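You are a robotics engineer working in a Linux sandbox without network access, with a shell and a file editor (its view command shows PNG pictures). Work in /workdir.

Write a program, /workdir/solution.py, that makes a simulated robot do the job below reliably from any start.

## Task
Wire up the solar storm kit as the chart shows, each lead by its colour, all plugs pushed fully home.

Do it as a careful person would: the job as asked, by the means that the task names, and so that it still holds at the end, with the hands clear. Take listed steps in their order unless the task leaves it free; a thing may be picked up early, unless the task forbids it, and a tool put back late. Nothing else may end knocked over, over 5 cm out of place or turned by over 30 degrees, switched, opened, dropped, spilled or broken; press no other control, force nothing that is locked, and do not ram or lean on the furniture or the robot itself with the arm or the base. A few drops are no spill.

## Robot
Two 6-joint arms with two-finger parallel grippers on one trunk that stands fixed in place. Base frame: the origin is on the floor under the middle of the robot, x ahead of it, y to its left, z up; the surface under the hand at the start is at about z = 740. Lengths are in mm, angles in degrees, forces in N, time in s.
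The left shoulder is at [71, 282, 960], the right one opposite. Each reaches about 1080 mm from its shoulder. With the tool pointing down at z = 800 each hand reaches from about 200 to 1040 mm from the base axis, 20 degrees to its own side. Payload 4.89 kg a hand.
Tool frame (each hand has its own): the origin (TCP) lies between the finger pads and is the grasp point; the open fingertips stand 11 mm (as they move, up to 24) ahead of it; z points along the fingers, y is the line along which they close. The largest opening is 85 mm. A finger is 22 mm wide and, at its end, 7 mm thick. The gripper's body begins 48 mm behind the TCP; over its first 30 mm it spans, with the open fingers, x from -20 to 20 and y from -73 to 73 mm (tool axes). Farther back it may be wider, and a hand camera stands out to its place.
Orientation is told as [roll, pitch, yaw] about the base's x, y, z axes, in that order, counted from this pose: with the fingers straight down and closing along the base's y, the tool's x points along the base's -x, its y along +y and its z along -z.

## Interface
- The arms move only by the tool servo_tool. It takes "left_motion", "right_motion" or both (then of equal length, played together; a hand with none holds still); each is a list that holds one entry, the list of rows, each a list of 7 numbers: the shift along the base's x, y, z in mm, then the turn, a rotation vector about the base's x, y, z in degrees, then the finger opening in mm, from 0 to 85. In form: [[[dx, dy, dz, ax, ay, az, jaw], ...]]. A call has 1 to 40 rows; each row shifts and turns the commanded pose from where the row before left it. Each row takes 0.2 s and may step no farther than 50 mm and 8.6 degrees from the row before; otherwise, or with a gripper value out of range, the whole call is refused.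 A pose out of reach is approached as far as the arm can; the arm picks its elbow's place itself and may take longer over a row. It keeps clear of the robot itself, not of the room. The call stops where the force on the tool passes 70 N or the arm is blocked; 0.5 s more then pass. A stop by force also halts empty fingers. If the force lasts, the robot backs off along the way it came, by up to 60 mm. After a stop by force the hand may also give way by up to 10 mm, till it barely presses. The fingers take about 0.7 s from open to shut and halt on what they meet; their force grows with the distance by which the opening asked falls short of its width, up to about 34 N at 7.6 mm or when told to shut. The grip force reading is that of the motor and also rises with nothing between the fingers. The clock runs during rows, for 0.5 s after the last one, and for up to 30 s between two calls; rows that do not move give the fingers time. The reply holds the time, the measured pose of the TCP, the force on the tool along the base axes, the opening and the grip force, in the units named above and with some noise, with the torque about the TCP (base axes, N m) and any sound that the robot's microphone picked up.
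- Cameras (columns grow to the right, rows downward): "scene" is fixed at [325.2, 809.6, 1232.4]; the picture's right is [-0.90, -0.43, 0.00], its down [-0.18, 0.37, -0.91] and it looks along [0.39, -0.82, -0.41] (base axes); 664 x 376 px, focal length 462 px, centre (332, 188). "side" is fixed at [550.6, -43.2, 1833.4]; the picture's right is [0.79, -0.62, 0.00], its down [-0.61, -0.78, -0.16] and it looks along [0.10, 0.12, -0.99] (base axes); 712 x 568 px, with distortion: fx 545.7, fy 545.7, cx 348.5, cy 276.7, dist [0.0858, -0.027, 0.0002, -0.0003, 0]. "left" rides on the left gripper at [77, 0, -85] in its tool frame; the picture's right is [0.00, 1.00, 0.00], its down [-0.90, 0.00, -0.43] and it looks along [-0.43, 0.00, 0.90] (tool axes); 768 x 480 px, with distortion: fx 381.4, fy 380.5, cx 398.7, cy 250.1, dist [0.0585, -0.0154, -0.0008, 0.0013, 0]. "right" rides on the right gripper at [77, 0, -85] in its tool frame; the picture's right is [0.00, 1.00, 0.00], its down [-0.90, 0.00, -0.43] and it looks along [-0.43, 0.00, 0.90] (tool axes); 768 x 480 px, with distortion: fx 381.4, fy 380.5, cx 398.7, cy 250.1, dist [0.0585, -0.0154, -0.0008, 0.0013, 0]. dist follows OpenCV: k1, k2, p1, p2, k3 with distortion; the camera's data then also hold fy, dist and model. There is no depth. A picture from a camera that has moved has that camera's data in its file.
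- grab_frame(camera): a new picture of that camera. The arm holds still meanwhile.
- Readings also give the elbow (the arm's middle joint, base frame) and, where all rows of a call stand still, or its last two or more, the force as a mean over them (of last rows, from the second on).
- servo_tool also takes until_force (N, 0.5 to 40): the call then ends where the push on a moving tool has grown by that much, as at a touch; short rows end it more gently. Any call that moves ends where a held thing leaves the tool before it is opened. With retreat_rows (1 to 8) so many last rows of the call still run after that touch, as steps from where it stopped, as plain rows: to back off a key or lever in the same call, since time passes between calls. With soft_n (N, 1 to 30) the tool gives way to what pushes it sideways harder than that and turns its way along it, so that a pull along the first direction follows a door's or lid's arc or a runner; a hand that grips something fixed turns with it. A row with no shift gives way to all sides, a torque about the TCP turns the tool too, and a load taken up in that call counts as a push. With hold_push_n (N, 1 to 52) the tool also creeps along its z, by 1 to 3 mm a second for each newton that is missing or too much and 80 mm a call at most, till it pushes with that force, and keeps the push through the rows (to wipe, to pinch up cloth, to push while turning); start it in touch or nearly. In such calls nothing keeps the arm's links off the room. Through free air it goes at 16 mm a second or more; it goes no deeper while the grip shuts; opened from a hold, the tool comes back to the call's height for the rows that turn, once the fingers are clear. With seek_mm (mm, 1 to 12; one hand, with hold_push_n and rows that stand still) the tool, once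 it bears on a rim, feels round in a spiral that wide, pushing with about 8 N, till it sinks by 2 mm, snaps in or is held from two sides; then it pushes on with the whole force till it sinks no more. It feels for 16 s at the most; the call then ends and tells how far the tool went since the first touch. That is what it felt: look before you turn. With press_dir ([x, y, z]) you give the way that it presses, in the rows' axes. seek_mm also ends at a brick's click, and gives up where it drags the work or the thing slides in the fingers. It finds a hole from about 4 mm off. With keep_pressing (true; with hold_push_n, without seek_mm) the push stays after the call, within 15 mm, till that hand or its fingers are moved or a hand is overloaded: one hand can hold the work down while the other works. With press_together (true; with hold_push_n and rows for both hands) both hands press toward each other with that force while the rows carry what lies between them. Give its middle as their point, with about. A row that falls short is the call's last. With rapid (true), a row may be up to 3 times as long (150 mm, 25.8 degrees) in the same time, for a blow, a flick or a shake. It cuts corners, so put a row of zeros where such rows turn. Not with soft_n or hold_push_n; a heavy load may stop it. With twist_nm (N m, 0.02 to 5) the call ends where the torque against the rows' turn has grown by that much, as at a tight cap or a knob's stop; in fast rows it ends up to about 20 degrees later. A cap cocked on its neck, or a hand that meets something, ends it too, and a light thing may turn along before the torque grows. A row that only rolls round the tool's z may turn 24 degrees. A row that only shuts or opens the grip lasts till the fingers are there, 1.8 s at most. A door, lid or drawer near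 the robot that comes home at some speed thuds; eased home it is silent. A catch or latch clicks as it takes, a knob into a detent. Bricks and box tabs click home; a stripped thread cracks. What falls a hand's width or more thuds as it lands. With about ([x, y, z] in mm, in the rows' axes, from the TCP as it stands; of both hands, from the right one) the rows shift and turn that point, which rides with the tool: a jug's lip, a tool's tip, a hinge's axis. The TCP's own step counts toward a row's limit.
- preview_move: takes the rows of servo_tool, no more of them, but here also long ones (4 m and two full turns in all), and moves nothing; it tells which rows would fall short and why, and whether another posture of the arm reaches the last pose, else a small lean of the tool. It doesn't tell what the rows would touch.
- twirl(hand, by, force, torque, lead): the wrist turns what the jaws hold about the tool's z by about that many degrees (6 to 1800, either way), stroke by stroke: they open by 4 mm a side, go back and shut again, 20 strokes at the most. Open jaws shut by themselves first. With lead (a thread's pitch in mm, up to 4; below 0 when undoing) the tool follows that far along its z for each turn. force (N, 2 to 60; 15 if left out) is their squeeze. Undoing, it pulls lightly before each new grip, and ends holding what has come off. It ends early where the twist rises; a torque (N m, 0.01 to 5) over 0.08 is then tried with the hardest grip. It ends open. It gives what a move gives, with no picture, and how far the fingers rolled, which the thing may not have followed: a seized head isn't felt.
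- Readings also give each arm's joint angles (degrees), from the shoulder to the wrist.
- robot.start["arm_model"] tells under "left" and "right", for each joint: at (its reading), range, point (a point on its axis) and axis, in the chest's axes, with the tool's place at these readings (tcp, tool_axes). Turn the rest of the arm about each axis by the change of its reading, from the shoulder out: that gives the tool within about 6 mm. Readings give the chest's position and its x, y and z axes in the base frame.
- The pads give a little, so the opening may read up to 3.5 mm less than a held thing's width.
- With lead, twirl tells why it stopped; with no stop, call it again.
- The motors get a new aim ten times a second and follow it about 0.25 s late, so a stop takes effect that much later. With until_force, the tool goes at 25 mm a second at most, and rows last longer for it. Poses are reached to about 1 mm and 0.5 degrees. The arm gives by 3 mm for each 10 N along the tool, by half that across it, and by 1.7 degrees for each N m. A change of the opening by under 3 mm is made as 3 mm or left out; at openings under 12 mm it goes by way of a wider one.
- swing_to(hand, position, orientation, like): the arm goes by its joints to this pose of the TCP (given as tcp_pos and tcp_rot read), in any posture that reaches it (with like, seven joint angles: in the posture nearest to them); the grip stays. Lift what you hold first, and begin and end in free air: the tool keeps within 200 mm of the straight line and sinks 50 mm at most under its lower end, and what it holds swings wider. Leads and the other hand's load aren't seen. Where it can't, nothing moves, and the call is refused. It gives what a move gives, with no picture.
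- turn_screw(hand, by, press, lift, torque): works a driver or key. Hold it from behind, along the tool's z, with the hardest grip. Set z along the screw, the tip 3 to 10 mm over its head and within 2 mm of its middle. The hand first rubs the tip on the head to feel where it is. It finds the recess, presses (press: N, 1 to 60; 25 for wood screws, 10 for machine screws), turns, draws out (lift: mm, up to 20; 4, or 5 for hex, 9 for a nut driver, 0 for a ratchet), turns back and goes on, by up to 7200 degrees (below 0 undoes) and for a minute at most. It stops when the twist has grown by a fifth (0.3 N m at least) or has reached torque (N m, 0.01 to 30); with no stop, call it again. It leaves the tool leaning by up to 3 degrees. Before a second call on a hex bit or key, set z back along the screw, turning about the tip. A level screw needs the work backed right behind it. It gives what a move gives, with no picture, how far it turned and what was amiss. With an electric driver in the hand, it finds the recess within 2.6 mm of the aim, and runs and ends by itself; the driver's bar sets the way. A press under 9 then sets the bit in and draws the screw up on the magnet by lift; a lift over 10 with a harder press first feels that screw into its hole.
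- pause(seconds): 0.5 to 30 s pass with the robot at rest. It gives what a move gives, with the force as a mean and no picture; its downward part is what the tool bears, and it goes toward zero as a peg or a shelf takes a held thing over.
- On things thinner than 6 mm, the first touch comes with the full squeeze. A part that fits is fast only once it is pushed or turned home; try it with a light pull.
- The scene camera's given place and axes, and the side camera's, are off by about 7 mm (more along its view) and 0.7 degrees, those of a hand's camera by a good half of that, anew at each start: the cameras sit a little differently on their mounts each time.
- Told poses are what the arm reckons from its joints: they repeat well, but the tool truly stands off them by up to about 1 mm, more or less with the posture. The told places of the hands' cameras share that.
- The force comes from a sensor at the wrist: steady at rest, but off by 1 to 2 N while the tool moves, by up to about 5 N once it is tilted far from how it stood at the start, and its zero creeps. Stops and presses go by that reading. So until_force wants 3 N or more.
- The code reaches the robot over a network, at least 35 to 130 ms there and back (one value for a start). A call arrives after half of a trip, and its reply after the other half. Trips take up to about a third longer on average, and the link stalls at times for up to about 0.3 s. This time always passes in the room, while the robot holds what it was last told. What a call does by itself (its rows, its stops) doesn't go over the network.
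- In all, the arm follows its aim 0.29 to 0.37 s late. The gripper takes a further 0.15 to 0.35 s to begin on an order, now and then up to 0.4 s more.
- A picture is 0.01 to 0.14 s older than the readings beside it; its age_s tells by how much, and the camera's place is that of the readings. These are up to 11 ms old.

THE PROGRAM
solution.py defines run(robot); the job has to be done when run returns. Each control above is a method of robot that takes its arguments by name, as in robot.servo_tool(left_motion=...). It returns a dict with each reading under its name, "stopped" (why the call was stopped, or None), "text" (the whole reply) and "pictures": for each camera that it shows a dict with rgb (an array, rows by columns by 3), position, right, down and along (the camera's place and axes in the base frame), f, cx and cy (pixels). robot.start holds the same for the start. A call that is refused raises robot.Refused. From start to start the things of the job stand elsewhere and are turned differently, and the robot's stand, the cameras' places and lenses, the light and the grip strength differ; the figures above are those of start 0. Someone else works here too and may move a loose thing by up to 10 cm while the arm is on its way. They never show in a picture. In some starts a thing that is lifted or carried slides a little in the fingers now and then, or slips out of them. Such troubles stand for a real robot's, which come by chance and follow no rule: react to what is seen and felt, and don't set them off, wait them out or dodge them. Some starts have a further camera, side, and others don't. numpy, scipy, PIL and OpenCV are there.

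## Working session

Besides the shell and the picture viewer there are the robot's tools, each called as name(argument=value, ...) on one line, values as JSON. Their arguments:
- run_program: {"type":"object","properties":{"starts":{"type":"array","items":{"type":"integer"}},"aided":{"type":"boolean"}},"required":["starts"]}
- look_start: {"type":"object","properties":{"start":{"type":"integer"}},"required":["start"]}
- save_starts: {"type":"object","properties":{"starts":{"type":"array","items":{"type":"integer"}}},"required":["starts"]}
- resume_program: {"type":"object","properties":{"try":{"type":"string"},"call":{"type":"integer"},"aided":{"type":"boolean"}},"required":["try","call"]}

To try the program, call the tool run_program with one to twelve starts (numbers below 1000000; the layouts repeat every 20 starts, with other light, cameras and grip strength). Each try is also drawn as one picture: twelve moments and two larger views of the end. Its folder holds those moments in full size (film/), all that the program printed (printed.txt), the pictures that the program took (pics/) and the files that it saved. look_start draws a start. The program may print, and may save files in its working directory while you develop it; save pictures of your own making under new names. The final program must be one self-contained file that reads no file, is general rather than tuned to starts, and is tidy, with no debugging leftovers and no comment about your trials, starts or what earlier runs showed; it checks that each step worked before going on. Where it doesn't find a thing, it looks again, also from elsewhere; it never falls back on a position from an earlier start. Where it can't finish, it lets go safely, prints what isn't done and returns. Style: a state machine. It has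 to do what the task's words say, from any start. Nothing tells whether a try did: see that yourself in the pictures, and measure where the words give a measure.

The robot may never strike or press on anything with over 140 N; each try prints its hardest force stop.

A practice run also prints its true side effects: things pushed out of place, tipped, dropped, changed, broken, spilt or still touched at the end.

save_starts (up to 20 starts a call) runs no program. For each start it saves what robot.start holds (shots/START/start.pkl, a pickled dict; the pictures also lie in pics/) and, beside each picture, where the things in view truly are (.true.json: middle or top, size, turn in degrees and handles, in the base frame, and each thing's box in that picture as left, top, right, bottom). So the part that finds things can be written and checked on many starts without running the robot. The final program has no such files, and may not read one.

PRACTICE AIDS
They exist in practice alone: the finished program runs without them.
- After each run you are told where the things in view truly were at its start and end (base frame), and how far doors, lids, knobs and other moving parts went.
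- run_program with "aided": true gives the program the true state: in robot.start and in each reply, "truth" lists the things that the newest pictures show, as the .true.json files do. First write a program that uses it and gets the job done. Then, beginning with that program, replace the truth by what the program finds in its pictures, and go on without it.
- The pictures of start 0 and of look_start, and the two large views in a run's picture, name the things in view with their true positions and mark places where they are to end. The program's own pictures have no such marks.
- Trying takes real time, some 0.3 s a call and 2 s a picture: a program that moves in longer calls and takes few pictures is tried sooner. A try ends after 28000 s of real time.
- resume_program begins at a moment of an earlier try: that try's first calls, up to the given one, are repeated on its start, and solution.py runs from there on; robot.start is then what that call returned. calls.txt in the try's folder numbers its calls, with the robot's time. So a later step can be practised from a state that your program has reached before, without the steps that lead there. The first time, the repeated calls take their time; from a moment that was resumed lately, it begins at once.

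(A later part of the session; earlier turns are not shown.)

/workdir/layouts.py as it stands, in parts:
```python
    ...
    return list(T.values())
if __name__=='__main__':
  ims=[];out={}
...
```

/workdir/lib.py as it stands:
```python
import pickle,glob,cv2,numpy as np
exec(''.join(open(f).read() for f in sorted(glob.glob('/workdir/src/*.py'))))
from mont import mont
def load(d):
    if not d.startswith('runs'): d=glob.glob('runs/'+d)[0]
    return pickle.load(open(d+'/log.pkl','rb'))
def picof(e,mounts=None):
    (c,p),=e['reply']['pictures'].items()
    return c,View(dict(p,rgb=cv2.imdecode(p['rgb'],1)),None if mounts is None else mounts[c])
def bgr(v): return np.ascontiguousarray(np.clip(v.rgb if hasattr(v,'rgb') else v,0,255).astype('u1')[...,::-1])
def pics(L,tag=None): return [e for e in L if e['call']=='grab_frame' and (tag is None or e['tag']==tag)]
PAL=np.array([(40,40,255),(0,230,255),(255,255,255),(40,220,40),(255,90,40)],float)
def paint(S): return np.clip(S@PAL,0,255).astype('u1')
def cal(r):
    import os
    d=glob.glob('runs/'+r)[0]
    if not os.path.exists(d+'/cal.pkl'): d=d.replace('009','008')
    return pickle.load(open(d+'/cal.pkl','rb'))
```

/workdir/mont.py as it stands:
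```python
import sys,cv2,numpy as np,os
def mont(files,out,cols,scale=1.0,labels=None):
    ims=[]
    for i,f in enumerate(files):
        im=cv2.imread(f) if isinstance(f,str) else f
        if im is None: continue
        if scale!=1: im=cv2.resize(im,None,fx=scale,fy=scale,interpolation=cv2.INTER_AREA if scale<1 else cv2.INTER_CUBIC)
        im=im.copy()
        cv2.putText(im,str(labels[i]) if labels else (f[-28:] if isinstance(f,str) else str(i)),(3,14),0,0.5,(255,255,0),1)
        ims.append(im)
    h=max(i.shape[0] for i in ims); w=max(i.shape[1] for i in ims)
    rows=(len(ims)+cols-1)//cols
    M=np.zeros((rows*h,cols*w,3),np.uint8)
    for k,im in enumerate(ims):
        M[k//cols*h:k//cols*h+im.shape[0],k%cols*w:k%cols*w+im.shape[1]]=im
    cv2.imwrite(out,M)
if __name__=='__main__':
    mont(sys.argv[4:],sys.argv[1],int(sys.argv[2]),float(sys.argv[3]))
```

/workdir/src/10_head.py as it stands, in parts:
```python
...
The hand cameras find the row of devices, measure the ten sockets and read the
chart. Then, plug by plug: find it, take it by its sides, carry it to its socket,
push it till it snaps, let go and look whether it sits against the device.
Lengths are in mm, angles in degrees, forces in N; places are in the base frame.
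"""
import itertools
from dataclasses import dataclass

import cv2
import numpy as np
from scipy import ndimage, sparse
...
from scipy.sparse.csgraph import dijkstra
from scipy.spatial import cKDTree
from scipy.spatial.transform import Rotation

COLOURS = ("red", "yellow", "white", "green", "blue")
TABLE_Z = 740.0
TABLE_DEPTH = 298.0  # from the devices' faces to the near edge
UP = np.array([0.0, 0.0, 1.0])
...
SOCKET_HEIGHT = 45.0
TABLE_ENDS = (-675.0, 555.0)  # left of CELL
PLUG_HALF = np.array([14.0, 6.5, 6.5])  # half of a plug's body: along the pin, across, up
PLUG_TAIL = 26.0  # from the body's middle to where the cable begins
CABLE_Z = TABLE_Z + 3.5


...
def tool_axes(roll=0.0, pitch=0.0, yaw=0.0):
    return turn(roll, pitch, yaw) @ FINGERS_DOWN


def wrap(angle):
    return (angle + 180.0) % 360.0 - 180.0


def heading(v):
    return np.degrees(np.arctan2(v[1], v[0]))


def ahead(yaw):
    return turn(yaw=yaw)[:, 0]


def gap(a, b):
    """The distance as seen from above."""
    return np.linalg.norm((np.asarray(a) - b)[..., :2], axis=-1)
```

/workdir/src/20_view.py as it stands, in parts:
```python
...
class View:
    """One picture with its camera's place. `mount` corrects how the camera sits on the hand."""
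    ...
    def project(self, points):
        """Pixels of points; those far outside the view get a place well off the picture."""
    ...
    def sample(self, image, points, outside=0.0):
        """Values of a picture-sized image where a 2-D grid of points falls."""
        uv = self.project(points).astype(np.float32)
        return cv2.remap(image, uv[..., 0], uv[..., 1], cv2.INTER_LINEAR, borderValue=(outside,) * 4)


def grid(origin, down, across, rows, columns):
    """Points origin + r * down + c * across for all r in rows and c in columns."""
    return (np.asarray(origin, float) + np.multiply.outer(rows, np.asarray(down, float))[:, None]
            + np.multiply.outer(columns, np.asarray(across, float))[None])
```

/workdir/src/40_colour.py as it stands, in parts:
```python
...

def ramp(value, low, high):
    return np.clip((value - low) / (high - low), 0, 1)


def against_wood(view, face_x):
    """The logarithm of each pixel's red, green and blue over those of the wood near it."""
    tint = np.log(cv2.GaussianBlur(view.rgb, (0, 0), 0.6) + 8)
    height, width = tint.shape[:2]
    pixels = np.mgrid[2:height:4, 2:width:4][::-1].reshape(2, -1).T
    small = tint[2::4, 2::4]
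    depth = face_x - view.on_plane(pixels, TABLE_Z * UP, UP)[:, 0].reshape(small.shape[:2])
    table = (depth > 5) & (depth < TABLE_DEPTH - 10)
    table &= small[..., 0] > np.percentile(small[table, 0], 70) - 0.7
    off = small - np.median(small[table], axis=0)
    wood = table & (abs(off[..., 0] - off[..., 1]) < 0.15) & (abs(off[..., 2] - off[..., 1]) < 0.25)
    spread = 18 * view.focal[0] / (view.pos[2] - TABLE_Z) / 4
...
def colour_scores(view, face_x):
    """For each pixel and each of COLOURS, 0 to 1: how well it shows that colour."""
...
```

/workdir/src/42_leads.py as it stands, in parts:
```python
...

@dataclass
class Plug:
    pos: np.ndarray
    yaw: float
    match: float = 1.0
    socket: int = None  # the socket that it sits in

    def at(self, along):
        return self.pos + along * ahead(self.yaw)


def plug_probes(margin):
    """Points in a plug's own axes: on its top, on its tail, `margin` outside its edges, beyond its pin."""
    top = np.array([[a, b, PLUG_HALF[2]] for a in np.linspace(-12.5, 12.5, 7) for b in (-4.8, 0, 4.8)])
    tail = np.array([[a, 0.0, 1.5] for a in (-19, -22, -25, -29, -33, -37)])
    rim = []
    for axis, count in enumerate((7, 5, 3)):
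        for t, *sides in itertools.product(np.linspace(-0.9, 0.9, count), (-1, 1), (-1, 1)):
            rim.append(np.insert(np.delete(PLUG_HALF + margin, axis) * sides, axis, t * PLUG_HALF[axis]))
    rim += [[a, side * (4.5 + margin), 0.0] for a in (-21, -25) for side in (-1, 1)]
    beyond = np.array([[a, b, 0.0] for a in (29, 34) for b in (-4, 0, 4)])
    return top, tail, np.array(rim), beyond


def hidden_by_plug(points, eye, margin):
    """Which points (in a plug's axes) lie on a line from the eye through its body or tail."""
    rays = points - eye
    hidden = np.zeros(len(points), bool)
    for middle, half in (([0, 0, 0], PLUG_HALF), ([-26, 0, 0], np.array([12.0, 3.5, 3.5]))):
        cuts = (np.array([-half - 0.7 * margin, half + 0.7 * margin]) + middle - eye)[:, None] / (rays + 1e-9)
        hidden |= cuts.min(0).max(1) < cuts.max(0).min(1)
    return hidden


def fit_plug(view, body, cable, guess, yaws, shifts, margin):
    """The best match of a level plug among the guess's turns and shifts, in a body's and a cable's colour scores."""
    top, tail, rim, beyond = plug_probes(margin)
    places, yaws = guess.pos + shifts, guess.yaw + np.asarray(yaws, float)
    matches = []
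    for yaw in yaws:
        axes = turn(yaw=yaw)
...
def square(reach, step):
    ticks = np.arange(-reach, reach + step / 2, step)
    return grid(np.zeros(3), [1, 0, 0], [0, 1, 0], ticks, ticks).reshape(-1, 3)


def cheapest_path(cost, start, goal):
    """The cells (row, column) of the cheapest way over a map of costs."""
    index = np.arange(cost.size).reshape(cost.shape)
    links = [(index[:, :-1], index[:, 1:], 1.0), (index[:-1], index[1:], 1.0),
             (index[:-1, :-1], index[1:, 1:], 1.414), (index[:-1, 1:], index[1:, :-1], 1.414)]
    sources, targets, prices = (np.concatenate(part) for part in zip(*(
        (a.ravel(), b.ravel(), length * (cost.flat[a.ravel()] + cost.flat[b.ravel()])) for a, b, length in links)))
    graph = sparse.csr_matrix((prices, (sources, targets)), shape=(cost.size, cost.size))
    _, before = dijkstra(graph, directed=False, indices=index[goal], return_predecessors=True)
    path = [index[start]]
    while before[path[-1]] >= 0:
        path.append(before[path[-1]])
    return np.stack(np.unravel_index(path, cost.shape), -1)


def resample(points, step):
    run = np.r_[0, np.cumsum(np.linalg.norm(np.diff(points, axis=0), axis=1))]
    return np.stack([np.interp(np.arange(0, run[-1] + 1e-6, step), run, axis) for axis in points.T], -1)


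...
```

```bash
cd /workdir && python - <<'E'
s=open('src/10_head.py').read()
s=s.replace('''import itertools
from dataclasses import dataclass
''','''import itertools
from collections import Counter
from dataclasses import dataclass
from enum import Enum, auto
''')
s=s.replace("from scipy.spatial import cKDTree\n","")
s=s.replace('''chart. Then, plug by plug: find it, take it by its sides, carry it to its socket,
push it till it snaps, let go and look whether it sits against the device.
''','''chart. Then, lead by lead: draw it out if it lies under or against something, take
a plug by its sides, push it into its socket till it snaps, let go and look whether
it sits against the device. At the end all ten plugs are looked at once more.
''')
s=s.replace('''CABLE_Z = TABLE_Z + 3.5
''','''PLUG_Z = TABLE_Z + PLUG_HALF[2]
PIN_LENGTH = 10.0
CABLE_Z = TABLE_Z + 3.5
''')
s=s.replace('''def heading(v):
    return np.degrees(np.arctan2(v[1], v[0]))


''','''def ramp(value, low, high):
    """0 at low and before it, 1 at high and beyond it."""
    return np.clip((value - low) / (high - low), 0, 1)


def flat(points):
    """Places as seen from above, as complex numbers x + iy."""
    return points[..., 0] + 1j * points[..., 1]


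def heading(way):
    return np.angle(way, deg=True)


''')
open('src/10_head.py','w').write(s)
s=open('src/40_colour.py').read()
s=s.replace('''def ramp(value, low, high):
    return np.clip((value - low) / (high - low), 0, 1)


''','')
open('src/40_colour.py','w').write(s)

s=open('src/42_leads.py').read()
a=s.index('def cheapest_path'); b=s.index('def resample')
s=s[:a]+'''def cheapest_ways(cost, start):
    """For each cell of a map of costs: the price of the cheapest way from start, and the cell before it."""
    index = np.arange(cost.size).reshape(cost.shape)
    links = [(index[:, :-1], index[:, 1:], 1.0), (index[:-1], index[1:], 1.0),
             (index[:-1, :-1], index[1:, 1:], 1.414), (index[:-1, 1:], index[1:, :-1], 1.414)]
    sources, targets, prices = (np.concatenate(part) for part in zip(*(
        (a.ravel(), b.ravel(), length * (cost.flat[a.ravel()] + cost.flat[b.ravel()])) for a, b, length in links)))
    graph = sparse.csr_matrix((prices, (sources, targets)), shape=(cost.size, cost.size))
    return dijkstra(graph, directed=False, indices=index[start], return_predecessors=True)


'''+s[b:]
a=s.index('@dataclass\nclass Lead')
s=s[:a]+'''@dataclass
class Lead:
    """A lead as seen: its two plugs, the cable from the first to the second, and what lies over it."""
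    colour: str
    plugs: list
    path: np.ndarray  # a point for each mm
    under: set  # the colours of the leads that lie over it

    def whole(self):
        return all(plug.match > 0 for plug in self.plugs)

    def outline(self):
        return np.vstack([self.plugs[0].pos, self.path, self.plugs[1].pos])

    def reverse(self):
        self.plugs, self.path = self.plugs[::-1], self.path[::-1]

    def runs_rightward(self):
        """Whether the first plug belongs on the left if the loop is to stay untwisted."""
        line = flat(self.outline())
        area = (line.conj() * np.roll(line, -1)).imag.sum() / 2
        return area + 30 * (line[0] - line[-1]).imag > 0


class Sight:
    """What one picture shows of the leads, mapped onto the table."""

    CELL = 2.0

    def __init__(self, view, sockets):
        self.view, self.sockets = view, sockets
        self.face_x = sockets[:, 0].mean()
        scores = colour_scores(view, self.face_x)
        self.scores = {colour: np.ascontiguousarray(scores[..., k]) for k, colour in enumerate(COLOURS)}
        ends = np.clip(view.pos[1] + np.array([-520, 520]), *(sockets[3, 1] + np.array(TABLE_ENDS)))
        self.points = grid([self.face_x, 0, CABLE_Z], [-1, 0, 0], [0, 1, 0],
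                           np.arange(0, TABLE_DEPTH, self.CELL), np.arange(*ends, self.CELL))
        self.depth = self.face_x - self.points[..., 0]
        self.unseen = view.sample(np.zeros_like(scores[..., 0]), self.points, 1.0) > 0
        self.unseen |= self.depth > TABLE_DEPTH - 7
        self.maps = {colour: view.sample(image, self.points) * ~self.unseen * (self.depth > 7)
                     for colour, image in self.scores.items()}

    def body_scores(self, colour):
        """In a glare, a yellow plug's top is white."""
        return np.clip(self.scores[colour] + self.scores["white"] * (colour == "yellow"), 0, 1)

    def cell(self, place):
        """The map's row and column for places x + iy."""
        offset = (place - flat(self.points[0, 0])) / self.CELL
        return (np.clip(np.rint(-offset.real), 0, self.points.shape[0] - 1).astype(int),
                np.clip(np.rint(offset.imag), 0, self.points.shape[1] - 1).astype(int))

    def cell_behind(self, point):
        """The map's cell that a point hides from the camera."""
        ray = point - self.view.pos
        return self.cell(flat(point + ray * (CABLE_Z - point[2]) / ray[2]))

    def refit(self, colour, plug):
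        """A plug found anew from close by, near where it was thought to be."""
        body, cable = self.body_scores(colour), self.scores[colour]
        plug = fit_plug(self.view, body, cable, plug, np.arange(-24, 25, 6), square(16, 2), 3.0)
        return fit_plug(self.view, body, cable, plug, np.arange(-6, 6.1, 1.5), square(3, 0.5), 1.0)

    def plug_in(self, colour, socket):
        """The plug of a colour that sticks in a socket, home or not; None if there is none."""
        home = Plug(self.sockets[socket] - [PLUG_HALF[0], 0, 0], 0.0)
        shifts = grid(np.zeros(3), [1, 0, 0], [0, 1, 0], np.arange(-12, 4.1, 0.5), np.arange(-2, 2.1, 0.5))
        plug = fit_plug(self.view, self.scores[colour], self.scores[colour], home, [0], shifts.reshape(-1, 3), 1.0)
        return Plug(plug.pos, 0.0, plug.match, socket) if plug.match > 0.35 else None

    def cable_near(self, colour, point, yaw):
        """The middle of the cable that runs along yaw within 15 mm beside a point; None if there is none."""
        offsets = np.arange(-15, 15.1, 0.5)
        strip = grid(point, ahead(yaw), ahead(yaw + 90), np.arange(-3, 3.1), offsets)
        labels, count = ndimage.label(self.view.sample(self.scores[colour], strip).mean(0) > 0.4)
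        middles = [offsets[labels == k].mean() for k in range(1, count + 1)]
        return point + min(middles, key=abs) * ahead(yaw + 90) if middles else None

    def loose_plugs(self, colour):
        """The plugs of a colour that lie on the table, the best match first."""
        body, cable = self.body_scores(colour), self.scores[colour]
        points = self.points + (PLUG_Z + PLUG_HALF[2] - CABLE_Z) * UP
        thick = cv2.GaussianBlur(self.view.sample(body, points), (0, 0), 4.5 / self.CELL) * ~self.unseen
        thick *= (self.depth > 11) & (self.depth < TABLE_DEPTH - 14)
        thick *= cv2.dilate(self.maps[colour], np.ones((15, 15))) > 0.5
        peaks = np.argwhere((thick == ndimage.maximum_filter(thick, 13)) & (thick > 0.5))
        found = []
        for row, column in sorted(peaks, key=lambda peak: -thick[tuple(peak)])[:6]:
            plug = Plug(points[row, column] - PLUG_HALF[2] * UP, 0.0)
            plug = fit_plug(self.view, body, cable, plug, np.arange(0, 360, 15), square(9, 3), 4.0)
            found.append(fit_plug(self.view, body, cable, plug, np.arange(-9, 10, 3), square(3, 1), 2.0))
        plugs = []
        for plug in sorted(found, key=lambda p: -p.match):
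            if plug.match > 0.57 and all(gap(plug.pos, other.pos) > 18 for other in plugs):
                plugs.append(plug)
        return plugs

    def lead(self, colour, seated):
        """Follows the cable from plug to plug; it may pass under others or out of sight.

        Where the second plug isn't made out, the cable's far end stands for it, with a match of 0.
        """
        plugs = (seated + self.loose_plugs(colour))[:2]
        if not plugs:
            return None
        own = ramp(cv2.GaussianBlur(self.maps[colour], (0, 0), 0.8), 0.05, 0.8)
        others = np.max([m for c, m in self.maps.items() if c != colour], axis=0)
        cost = np.where(self.unseen | (self.depth < 8), 3.0, np.exp(4.0 * (1 - np.maximum(own, 0.4 * others))))
        price, before = cheapest_ways(cost, self.cell_behind(plugs[0].at(-PLUG_TAIL)))
        if len(plugs) == 2:
            cells = [np.ravel_multi_index(self.cell_behind(plugs[1].at(-PLUG_TAIL)), cost.shape)]
        else:
            cells = [np.argmax(price * (price < 1500) * (own.ravel() > 0.7))]
        while before[cells[-1]] >= 0:
            cells.append(before[cells[-1]])
        path = ndimage.gaussian_filter1d(self.points.reshape(-1, 3)[cells[::-1]], 2, axis=0, mode="nearest")
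        path = resample(path, 1.0)
        if len(plugs) == 1:
            if price[cells[0]] >= 1500 or len(path) < 60:
                return None
            plugs.append(Plug(path[-1], heading(flat(path[-1] - path[-20])), 0.0))
        return Lead(colour, plugs, path, self.lying_over(colour, plugs, path))

    def lying_over(self, colour, plugs, path):
        """The colours that hide a lead somewhere and run on beside it."""
        tops = [[plug.at(a) + PLUG_HALF[2] * UP * (a > -14) for a in np.arange(12, -PLUG_TAIL, -1)] for plug in plugs]
        line = np.vstack([tops[0], path, tops[1][::-1]])
        along = {c: ndimage.uniform_filter1d(self.view.sample(image, line[None])[0], 3) for c, image in self.scores.items()}
        depth = self.face_x - line[:, 0]
        over_table = (depth > 12) & (depth < TABLE_DEPTH - 8) & (line[:, 2] < TABLE_Z + 20)
        ring = 18 * np.array([ahead(yaw) for yaw in range(0, 360, 6)])
        found = set()
        for other in set(COLOURS) - {colour}:
            hidden = line[(along[other] > along[colour] + 0.3) & over_table]
            around = (hidden[:, None] + ring).reshape(-1, 3)
            around = around[gap(around[:, None], line[::3]).min(1, initial=99) > 10]
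            if len(around) and self.maps[other][self.cell(flat(around))].max() > 0.5:
                found.add(other)
        return found
'''
open('src/42_leads.py','w').write(s)
E
cat > src/45_plan.py <<'E'


# ---------------------------------------------------------------- what to do with a lead

GRIP_PITCH = -18.0
GRIP = np.array([-12.0, 0.0, 21.7])  # the TCP from the middle of a held plug, in the plug's axes
CABLE_GRIP_Z = TABLE_Z + 25.6
MAX_YAW = 130.0
TAUT = 338.0  # from this distance on, one plug drags the other
GRIPPER = np.array([[x * a, y * b, z] for x, y, z in ((11, 20, 24), (20, 73, -48), (40, 73, -78)) for a in (-1, 1)
                    for b in (-1, 1)] + [[110, -55, -80], [110, 55, -80]], float)  # its corners, in tool axes


@dataclass
class Slide:
    """A pull on a cable: the grip's place and yaw at the start and at the end."""
    start: np.ndarray
    start_yaw: float
    end: np.ndarray
    end_yaw: float


def loop_height(depth):
    """How high a plugged lead's loop hangs over the table, this far before the devices."""
    return np.clip(SOCKET_HEIGHT - 0.3 * (depth - 40), 10, SOCKET_HEIGHT)


def would_cover(sockets, lead):
    """Whether a loop between two sockets would come down on a lead."""
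    span = gap(*sockets)
    depth, aside = ((sockets.mean(0) - lead.outline())[:, :2] / [250 - 0.4 * span, span / 2 + 18]).T
    return bool((depth ** 2 + aside ** 4 < 1).any())


def trail(nodes, runs, grip, ends):
    """Where the nodes of a lead come to lie as the one with the index grip is drawn to each of the ends."""
    reach = np.maximum(abs(nodes - nodes[grip]), np.minimum(0.86 * abs(runs - runs[grip]), TAUT - 20))
    places = np.tile(nodes, (len(ends), 1))
    for share in np.linspace(0, 1, 13)[1:]:
        hand = nodes[grip] + share * (ends[:, None] - nodes[grip])
        places = hand + (places - hand) * np.minimum(1, reach / (abs(places - hand) + 1e-6))
    return places


class Planner:
    """Weighs plugging one end of a lead against drawing the lead to a better place first.

    Places are complex numbers x + iy. The lead's first plug goes to the left one of its sockets.
    A cost of 1 is about the trouble of one more pull.
    """

    PLUG_HAND = flat(GRIPPER @ tool_axes(pitch=GRIP_PITCH).T + GRIP)
    CABLE_HAND = flat(GRIPPER @ tool_axes().T)

    def __init__(self, sight, lead, wiring, seated, refused):
        self.sight, self.lead, self.refused = sight, lead, np.array(refused, complex)
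        self.seats = flat(sight.sockets[list(wiring[lead.colour])]) - PLUG_HALF[0]
        self.loose = np.array([plug.socket is None for plug in lead.plugs])
        self.yaws = np.array([plug.yaw for plug in lead.plugs])
        steps = np.linspace(0, len(lead.path) - 1, len(lead.path) // 20 + 2).astype(int)
        self.nodes = flat(np.vstack([lead.plugs[0].pos, lead.path[steps], lead.plugs[1].pos]))
        self.runs = np.r_[-PLUG_TAIL, steps, steps[-1] + PLUG_TAIL]
        others = {colour: pair for colour, pair in wiring.items() if colour != lead.colour}
        lying = {colour: self.lying_mask(colour) for colour, pair in others.items() if not seated.issuperset(pair)}
        hanging = {colour: self.hanging_mask(colour, seated.intersection(pair))
                   for colour, pair in others.items() if not seated.isdisjoint(pair)}
        self.to_lying, self.to_hanging = self.distances(lying.values()), self.distances(hanging.values())
        self.to_upper = self.distances(mask for masks in (lying, hanging) for c, mask in masks.items() if c in lead.under)

    def lying_mask(self, colour):
        """Another lead's cells, without the glints on this lead's plugs."""
        mask = (self.sight.maps[colour] > 0.5).astype(np.uint8)
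        for plug in self.lead.plugs:
            ends = [tuple(int(v) for v in self.sight.cell_behind(plug.at(a) + 3 * UP)[::-1]) for a in (-PLUG_TAIL, 20)]
            cv2.line(mask, *ends, 0, 10)
        return mask > 0

    def hanging_mask(self, colour, sockets):
        """The cells beneath a plugged lead."""
        sight = self.sight
        points = sight.points + (TABLE_Z + loop_height(sight.depth) - CABLE_Z)[..., None] * UP
        mask = (sight.view.sample(sight.scores[colour], points) > 0.5) & (sight.depth > 55) & ~sight.unseen
        for socket in sockets:
            mask |= (sight.depth <= 55) & (abs(points[..., 1] - sight.sockets[socket, 1]) < 6)
        return mask

    def distances(self, masks):
        """A function that tells how far places are from the masks' cells; specks don't count."""
        taken = np.zeros(self.sight.depth.shape, bool)
        for mask in masks:
            labels, _ = ndimage.label(mask, np.ones((3, 3)))
            taken |= mask & (np.bincount(labels.ravel())[labels] > 10)
        field = np.minimum(cv2.distanceTransform((~taken).astype(np.uint8), cv2.DIST_L2, 5), 200) * self.sight.CELL
        return lambda places: field[self.sight.cell(places)]

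    def room(self, places, yaws, hand):
        """How far a hand at these places and yaws keeps from the devices, the wall and its wrist's stop."""
        corners = places[..., None] + np.exp(1j * np.radians(yaws))[..., None] * hand
        wall = self.sight.sockets[3, 1] + TABLE_ENDS[0]
        return np.minimum.reduce([self.sight.face_x - 3 - corners.real.max(-1), corners.imag.min(-1) - wall,
                                  MAX_YAW - abs(yaws)])

    def margin(self, places, yaws):
        """How much room there is to spare for gripping plugs that lie so."""
        way = np.exp(1j * np.radians(yaws))
        return np.minimum.reduce([self.to_lying(places - 4 * way) - 19, self.to_hanging(places - 10 * way) - 28,
                                  self.room(places, wrap(yaws), self.PLUG_HAND),
                                  places.real - (self.sight.face_x - TABLE_DEPTH + 16)])

    def refusals(self, places):
        return (abs(places[..., None] - self.refused) < 16).sum(-1)

    def plugging_costs(self, shapes, yaws, doubt):
        """For each shape (a row of nodes) and its plugs' yaws: the cost of plugging either end next."""
        plugs = shapes[:, [0, -1]]
        costs = np.full(plugs.shape, np.inf)
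        for end in np.flatnonzero(self.loose):
            rest = shapes[:, abs(self.runs - self.runs[[0, -1]][end]) > 70]
            margin = np.minimum(self.margin(plugs[:, end], yaws[:, end]), abs(rest - plugs[:, [end]]).min(1) - 25)
            costs[:, end] = 3 * ramp(margin, doubt, 0) + self.refusals(plugs[:, end])
            if self.loose.all():
                costs[:, end] += self.aftermath(end, plugs[:, 1 - end], yaws[:, 1 - end], doubt)
        return costs

    def aftermath(self, end, places, yaws, doubt):
        """The cost of how the other plug, now at places and yaws, will lie once this end is plugged."""
        away = places - self.seats[end]
        way, dragged, stretch = away / abs(away), np.maximum(abs(away) - TAUT, 0), ramp(abs(away), 190, TAUT)
        left_at = places - dragged * way
        margin = self.margin(left_at, yaws + 0.75 * stretch * wrap(heading(away) - yaws))
        tail = left_at[:, None] - way[:, None] * np.arange(30, 110, 15)
        return (ramp(margin, doubt + 6 * stretch + 0.2 * dragged, 0) + dragged / 300 + abs(away) / 3000
                + 1.2 * ramp(away.imag * (1 if end else -1), 70, 40)
                + 0.5 * stretch * ramp(self.to_hanging(tail).min(1), 16, 8))

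    def best_plug(self):
        """The cost and the index of the end to plug as the lead lies; the cost is infinite if neither can be gripped."""
        costs = self.plugging_costs(self.nodes[None], self.yaws[None], 2.0)[0]
        unseen = np.array([plug.match == 0 for plug in self.lead.plugs])
        costs += unseen.any() + 2.0 * bool(self.lead.under)
        costs[unseen | (self.margin(self.nodes[[0, -1]], self.yaws) < 0)] = np.inf
        return costs.min(), int(costs.argmin())

    def handles(self):
        """The nodes where the cable can be gripped, each with the cable's heading there."""
        for k in range(2, len(self.nodes) - 2):
            place, from_ends = self.nodes[k], abs(self.runs[[0, -1]] - self.runs[k])
            beside = abs(self.nodes - place)[abs(self.runs - self.runs[k]) > 50].min(initial=99)
            if (self.sight.maps[self.lead.colour][self.sight.cell(place)] > 0.4 and beside > 28
                    and 25 < self.sight.face_x - place.real < TABLE_DEPTH - 14 and (from_ends[~self.loose] > 210).all()
                    and self.to_lying(place) > 21 and self.to_hanging(place) > 28):
                yield k, heading(self.nodes[k + 1] - self.nodes[k - 1])

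    def slides(self, k, cable_yaw):
        """The cost and the best of the pulls that begin at node k."""
        face_x, start = self.sight.face_x, self.nodes[k]
        ends = np.add.outer(face_x - np.arange(70, 411, 20), 1j * (start.imag + np.arange(-420, 421, 30))).ravel()
        shapes = trail(self.nodes, self.runs, k, ends)
        plugs = shapes[:, [0, -1]]
        moved = abs(plugs - self.nodes[[0, -1]])
        turned = ramp(moved, 5, 60) * wrap(heading(plugs - ends[:, None]) - heading(self.nodes[[0, -1]] - start))
        if self.loose.all():  # the stiff cable keeps its plugs apart
            middle = plugs.mean(1)
            lack = np.maximum(80 - abs(plugs[:, 0] - plugs[:, 1]), 0) * ramp(moved.min(1), 5, 60)
            shapes[:, [0, -1]] += (0.5j * lack * np.exp(1j * np.angle(middle - ends)))[:, None] * [1, -1]
        twist = np.clip(turned[:, self.loose].mean(1), -70, 70)
        start_yaw = wrap(2 * cable_yaw + twist) / 2 - twist / 2
        track = start + np.outer(ends - start, np.linspace(0, 1, 25))
        depth = face_x - shapes[:, [0, -1]].real
        allowed = ((moved[:, self.loose].max(1) > 25) & (moved[:, ~self.loose] < 1).all(1)
                   & (depth.mean(1) < 228) & (depth.max(1) < 258) & (ends.real > 280)
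                   & (ends.imag < self.sight.sockets[3, 1] + TABLE_ENDS[1] - 60)
                   & (self.to_hanging(track).min(1) > 26)
                   & (self.room(np.full_like(ends, start), start_yaw, self.CABLE_HAND) > 0)
                   & (self.room(ends, start_yaw + twist, self.CABLE_HAND) > 0))
        covered = np.minimum(self.to_upper(shapes), np.where(abs(shapes - self.nodes) > 10, self.to_hanging(shapes), 99))
        costs = (self.plugging_costs(shapes, self.yaws + turned, 18.0).min(1) + 2 * ramp(covered.min(1), 35, 8)
                 + abs(ends - start) / 1500 + 0.15 * (self.to_lying(track).min(1) < 12) + self.refusals(start)
                 + 0.3 * ramp(abs(self.runs[k] - self.runs.mean()), 40, 200) * self.loose.all())
        costs[~allowed] = np.inf
        best = costs.argmin()
        return costs[best], Slide(np.array([start.real, start.imag, CABLE_Z]), start_yaw[best],
                                  np.array([ends[best].real, ends[best].imag, CABLE_Z]), start_yaw[best] + twist[best])

    def best_slide(self):
        return min((self.slides(*handle) for handle in self.handles()), key=lambda s: s[0], default=(np.inf, None))
E
cat > src/50_arm.py <<'E'


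# ---------------------------------------------------------------- arms

class Arm:
    """One arm with its hand camera. `pos`, `axes` and `jaw` are what it was last told."""

    CAMERA = np.array([77.0, 0.0, -85.0])
    TRAVEL_Z = 880.0

    def __init__(self, robot, side, sounds):
        self.robot, self.side, self.sounds = robot, side, sounds
        self.reply = robot.start
        self.pos, self.axes = self.measured()
        self.jaw = 85.0
        self.mount = np.zeros(6)

    def read(self, name):
        return np.array(self.reply[f"{self.side}_{name}"], float)

    def measured(self):
        return self.read("tcp_pos"), tool_axes(*self.read("tcp_rot"))

    def listen(self, reply):
        for line in reply["text"].splitlines():
            if line.startswith("heard"):
                self.sounds.extend(re.findall("snap|pop", line))
        return reply

    def servo(self, rows, **options):
        """Plays the rows; True if they ran to their end and the hand is where it was sent."""
        for first in range(0, len(rows), 40):
            motion = {f"{self.side}_motion": [rows[first:first + 40]]}
            self.reply = self.listen(self.robot.servo_tool(**motion, **options))
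            if self.reply["stopped"]:
                break
        if self.reply["stopped"] or "hold_push_n" in options or np.linalg.norm(self.measured()[0] - self.pos) > 8:
            self.pos, self.axes = self.measured()
            return False
        return True

    def travel(self, poses, jaw=None, step=45.0, rest=0, **options):
        """Goes in straight lines through the poses (place, axes); True if nothing stopped it."""
        self.jaw = self.jaw if jaw is None else float(jaw)
        rows = []
        for pos, axes in poses:
            shift = np.asarray(pos, float) - self.pos
            spin = Rotation.from_matrix(axes @ self.axes.T).as_rotvec(degrees=True)
            count = int(np.ceil(max(np.linalg.norm(shift) / step, np.linalg.norm(spin) / 8.0) - 1e-6))
            rows += [[*(shift / count).tolist(), *(spin / count).tolist(), self.jaw] for _ in range(count)]
            self.pos, self.axes = np.array(pos, float), axes
        return self.servo(rows + [[0.0] * 6 + [self.jaw]] * max(rest, not rows), **options)

    def move(self, pos, **options):
        return self.travel([(pos, self.axes)], **options)

    def fly(self, pos, axes, jaw=None):
        """Goes to a pose by way of a height that clears the leads, and comes to rest there."""
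        def above(place):
            return np.r_[place[:2], max(place[2], self.TRAVEL_Z)]

        return self.travel([(above(self.pos), self.axes), (above(pos), axes), (pos, axes)], jaw, rest=1)

    def grip(self, jaw):
        """Sets the fingers and tells their opening."""
        self.travel([], jaw)
        return float(self.read("opening"))

    def lower(self, pos):
        """Comes down till it touches something; tells how far above pos it stays."""
        self.move(pos, step=5, until_force=5)
        return self.measured()[0][2] - pos[2]

    def look(self):
        return View(self.listen(self.robot.grab_frame(camera=self.side))["pictures"][self.side], self.mount)

    def look_from(self, camera, axes):
        self.fly(camera - axes @ self.CAMERA, axes, 85)
        return self.look()
E
sed -i 's/^import itertools$/import itertools\nimport re/' src/10_head.py
cat > t5.py <<'E'
from lib import *
import sys,time
W={'red': (1, 3), 'yellow': (0, 2), 'white': (6, 8), 'green': (4, 5), 'blue': (7, 9)}
def draw(S,ld,pl,im,seated):
    v=S.view
    cv2.polylines(im,[v.project(ld.path).astype(np.int32)],False,(0,0,0),1)
    c,e=pl.best_plug(); t=time.time(); sc,sl=pl.best_slide(); t=time.time()-t
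    txt='%s under %s plug %.2f/%d slide %.2f t%.1f'%(ld.colour[0],''.join(c_[0] for c_ in ld.under),c,e,sc,t)
    col=tuple(PAL[COLOURS.index(ld.colour)]*.8)
    if c<sc+.5: cv2.circle(im,tuple(v.project(ld.plugs[e].pos).astype(int)),16,col,2)
    elif sl:
        cv2.arrowedLine(im,tuple(v.project(sl.start).astype(int)),tuple(v.project(sl.end).astype(int)),col,2,tipLength=.05)
        k=abs(pl.nodes-flat(sl.start)).argmin(); sh=trail(pl.nodes,pl.runs,k,np.array([flat(sl.end)]))[0]
        for p in sh: cv2.circle(im,tuple(v.project([p.real,p.imag,743]).astype(int)),2,col,-1)
        txt+=' yaw %d>%d'%(sl.start_yaw,sl.end_yaw)
    return txt
if __name__=='__main__':
  ims=[];lab=[]
  for r in sys.argv[1].split(','):
    L=load(r); so,m=cal(r)[:2]
    for e in [e for e in pics(L) if e['tag'] in sys.argv[2].split(',')]:
        v=picof(e,m)[1]; S=Sight(v,so); im=bgr(v); n=0
        seated={k for k in range(10) for t in e['reply']['truth'] if 'plug' in t['name'] and np.linalg.norm(t['centre']-so[k]+[14,0,0])<7}
        if e['tag']!='top': seated|={k for c in ('blue','green','white','yellow','red')[:1+('blue','green','white','yellow','red').index(e['tag'][4:])] for k in W[c]}
        for col in COLOURS:
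            if seated.issuperset(W[col]): continue
            ld=S.lead(col,[Plug(so[k]-[14,0,0],0.,1.,k) for k in W[col] if k in seated])
            if not ld: continue
            if not ld.runs_rightward(): ld.reverse()
            txt=draw(S,ld,Planner(S,ld,W,seated,[]),im,seated)+('' if ld.whole() else ' PART')
            n+=1; cv2.putText(im,txt,(3,390+16*n),0,.5,(0,255,255),1)
        ims.append(im); lab.append(r+e['tag'])
  mont(ims,'v/a.png',3,0.85,lab)
E
python t5.py 008_start0,008_start4,008_start15,008_start16 top
```

```text
(no output)
```

View /workdir/v/a.png

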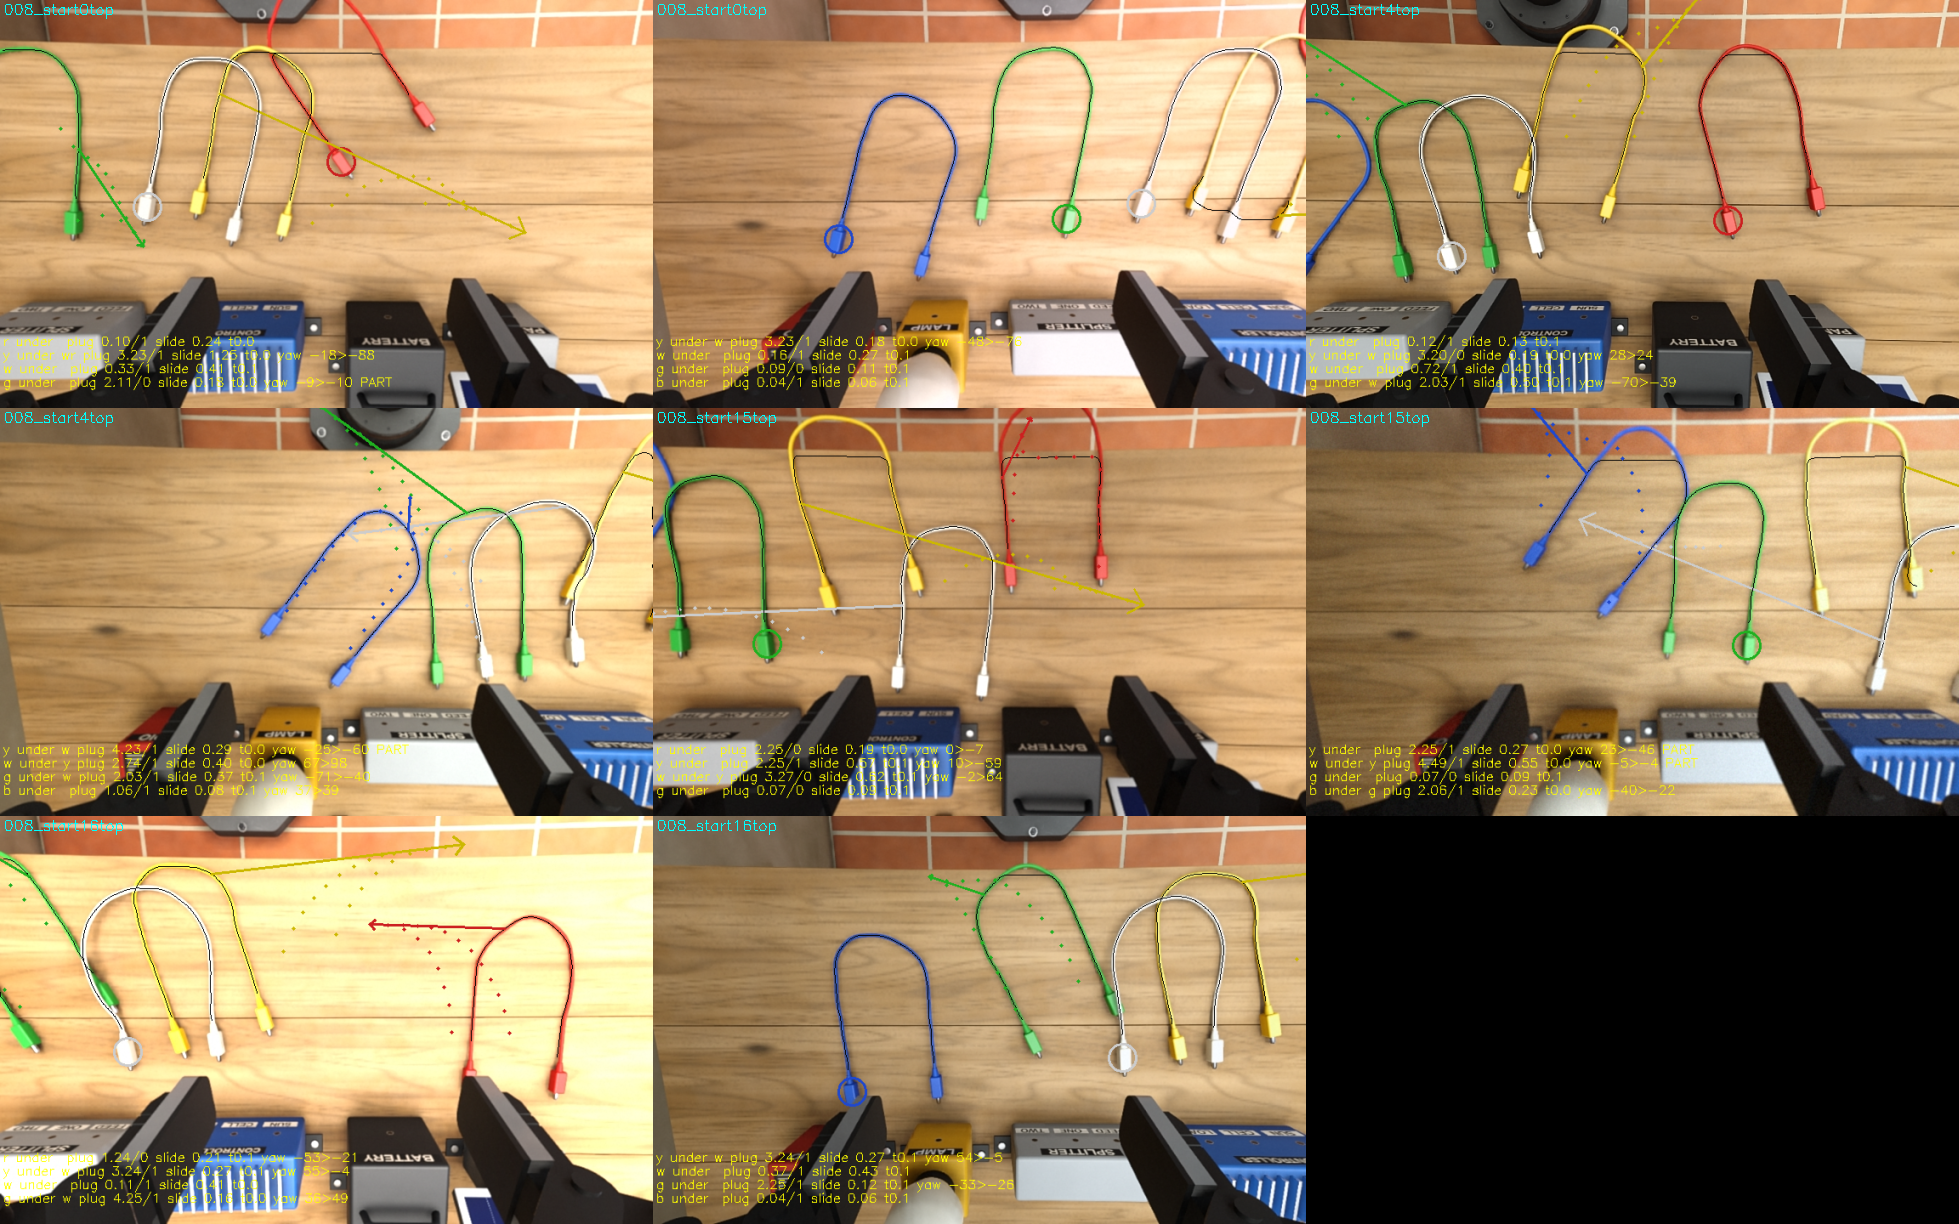

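```bash
cd /workdir && python - <<'E'
from t5 import *
ims=[]
for r,i,col in (('008_start15',0,'red'),('008_start16',0,'red'),('008_start4',1,'blue')):
    L=load(r); so,m=cal(r)[:2]; e=pics(L,'top')[i]; v=picof(e,m)[1]; S=Sight(v,so); ld=S.lead(col,[])
    if not ld.runs_rightward(): ld.reverse()
    p=Planner(S,ld,W,set(),[]); P=p.nodes[[0,-1]]
    print(P-flat(so[3]),p.yaws,p.to_lying(P),p.room(P,p.yaws,p.PLUG_HAND),p.plugging_costs(p.nodes[None],p.yaws[None],2.),[q.match for q in ld.plugs])
    ims.append(cv2.resize(paint(np.stack([S.maps[c] for c in COLOURS],-1)),None,fx=1.5,fy=1.5))
mont(ims,'v/a.png',2,1)
E
```

```text
[-175.14994061+239.94352128j -167.5637486 +136.73004484j] [4.48171965 3.78585237] [120.  18.] [125.51828035 126.21414763] [[2.25271007 3.09634556]] [np.float32(0.99334425), np.float32(0.95647097)]
[-47.72312124+377.30131545j -68.93831004+273.67177706j] [-0.22299238 -1.74893788] [349.38916 243.05737] [39.04854655 59.73386821] [[1.23761524 1.26228647]] [np.float32(0.9534543), np.float32(0.69620913)]
[ -44.68135826-289.69681493j -107.10658322-371.61775428j] [-37.46354583 -36.98458171] [110.7876 190.    ] [-4.33733941 58.56400133] [[3.05360176 1.06240829]] [np.float32(0.943291), np.float32(0.96338975)]
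```

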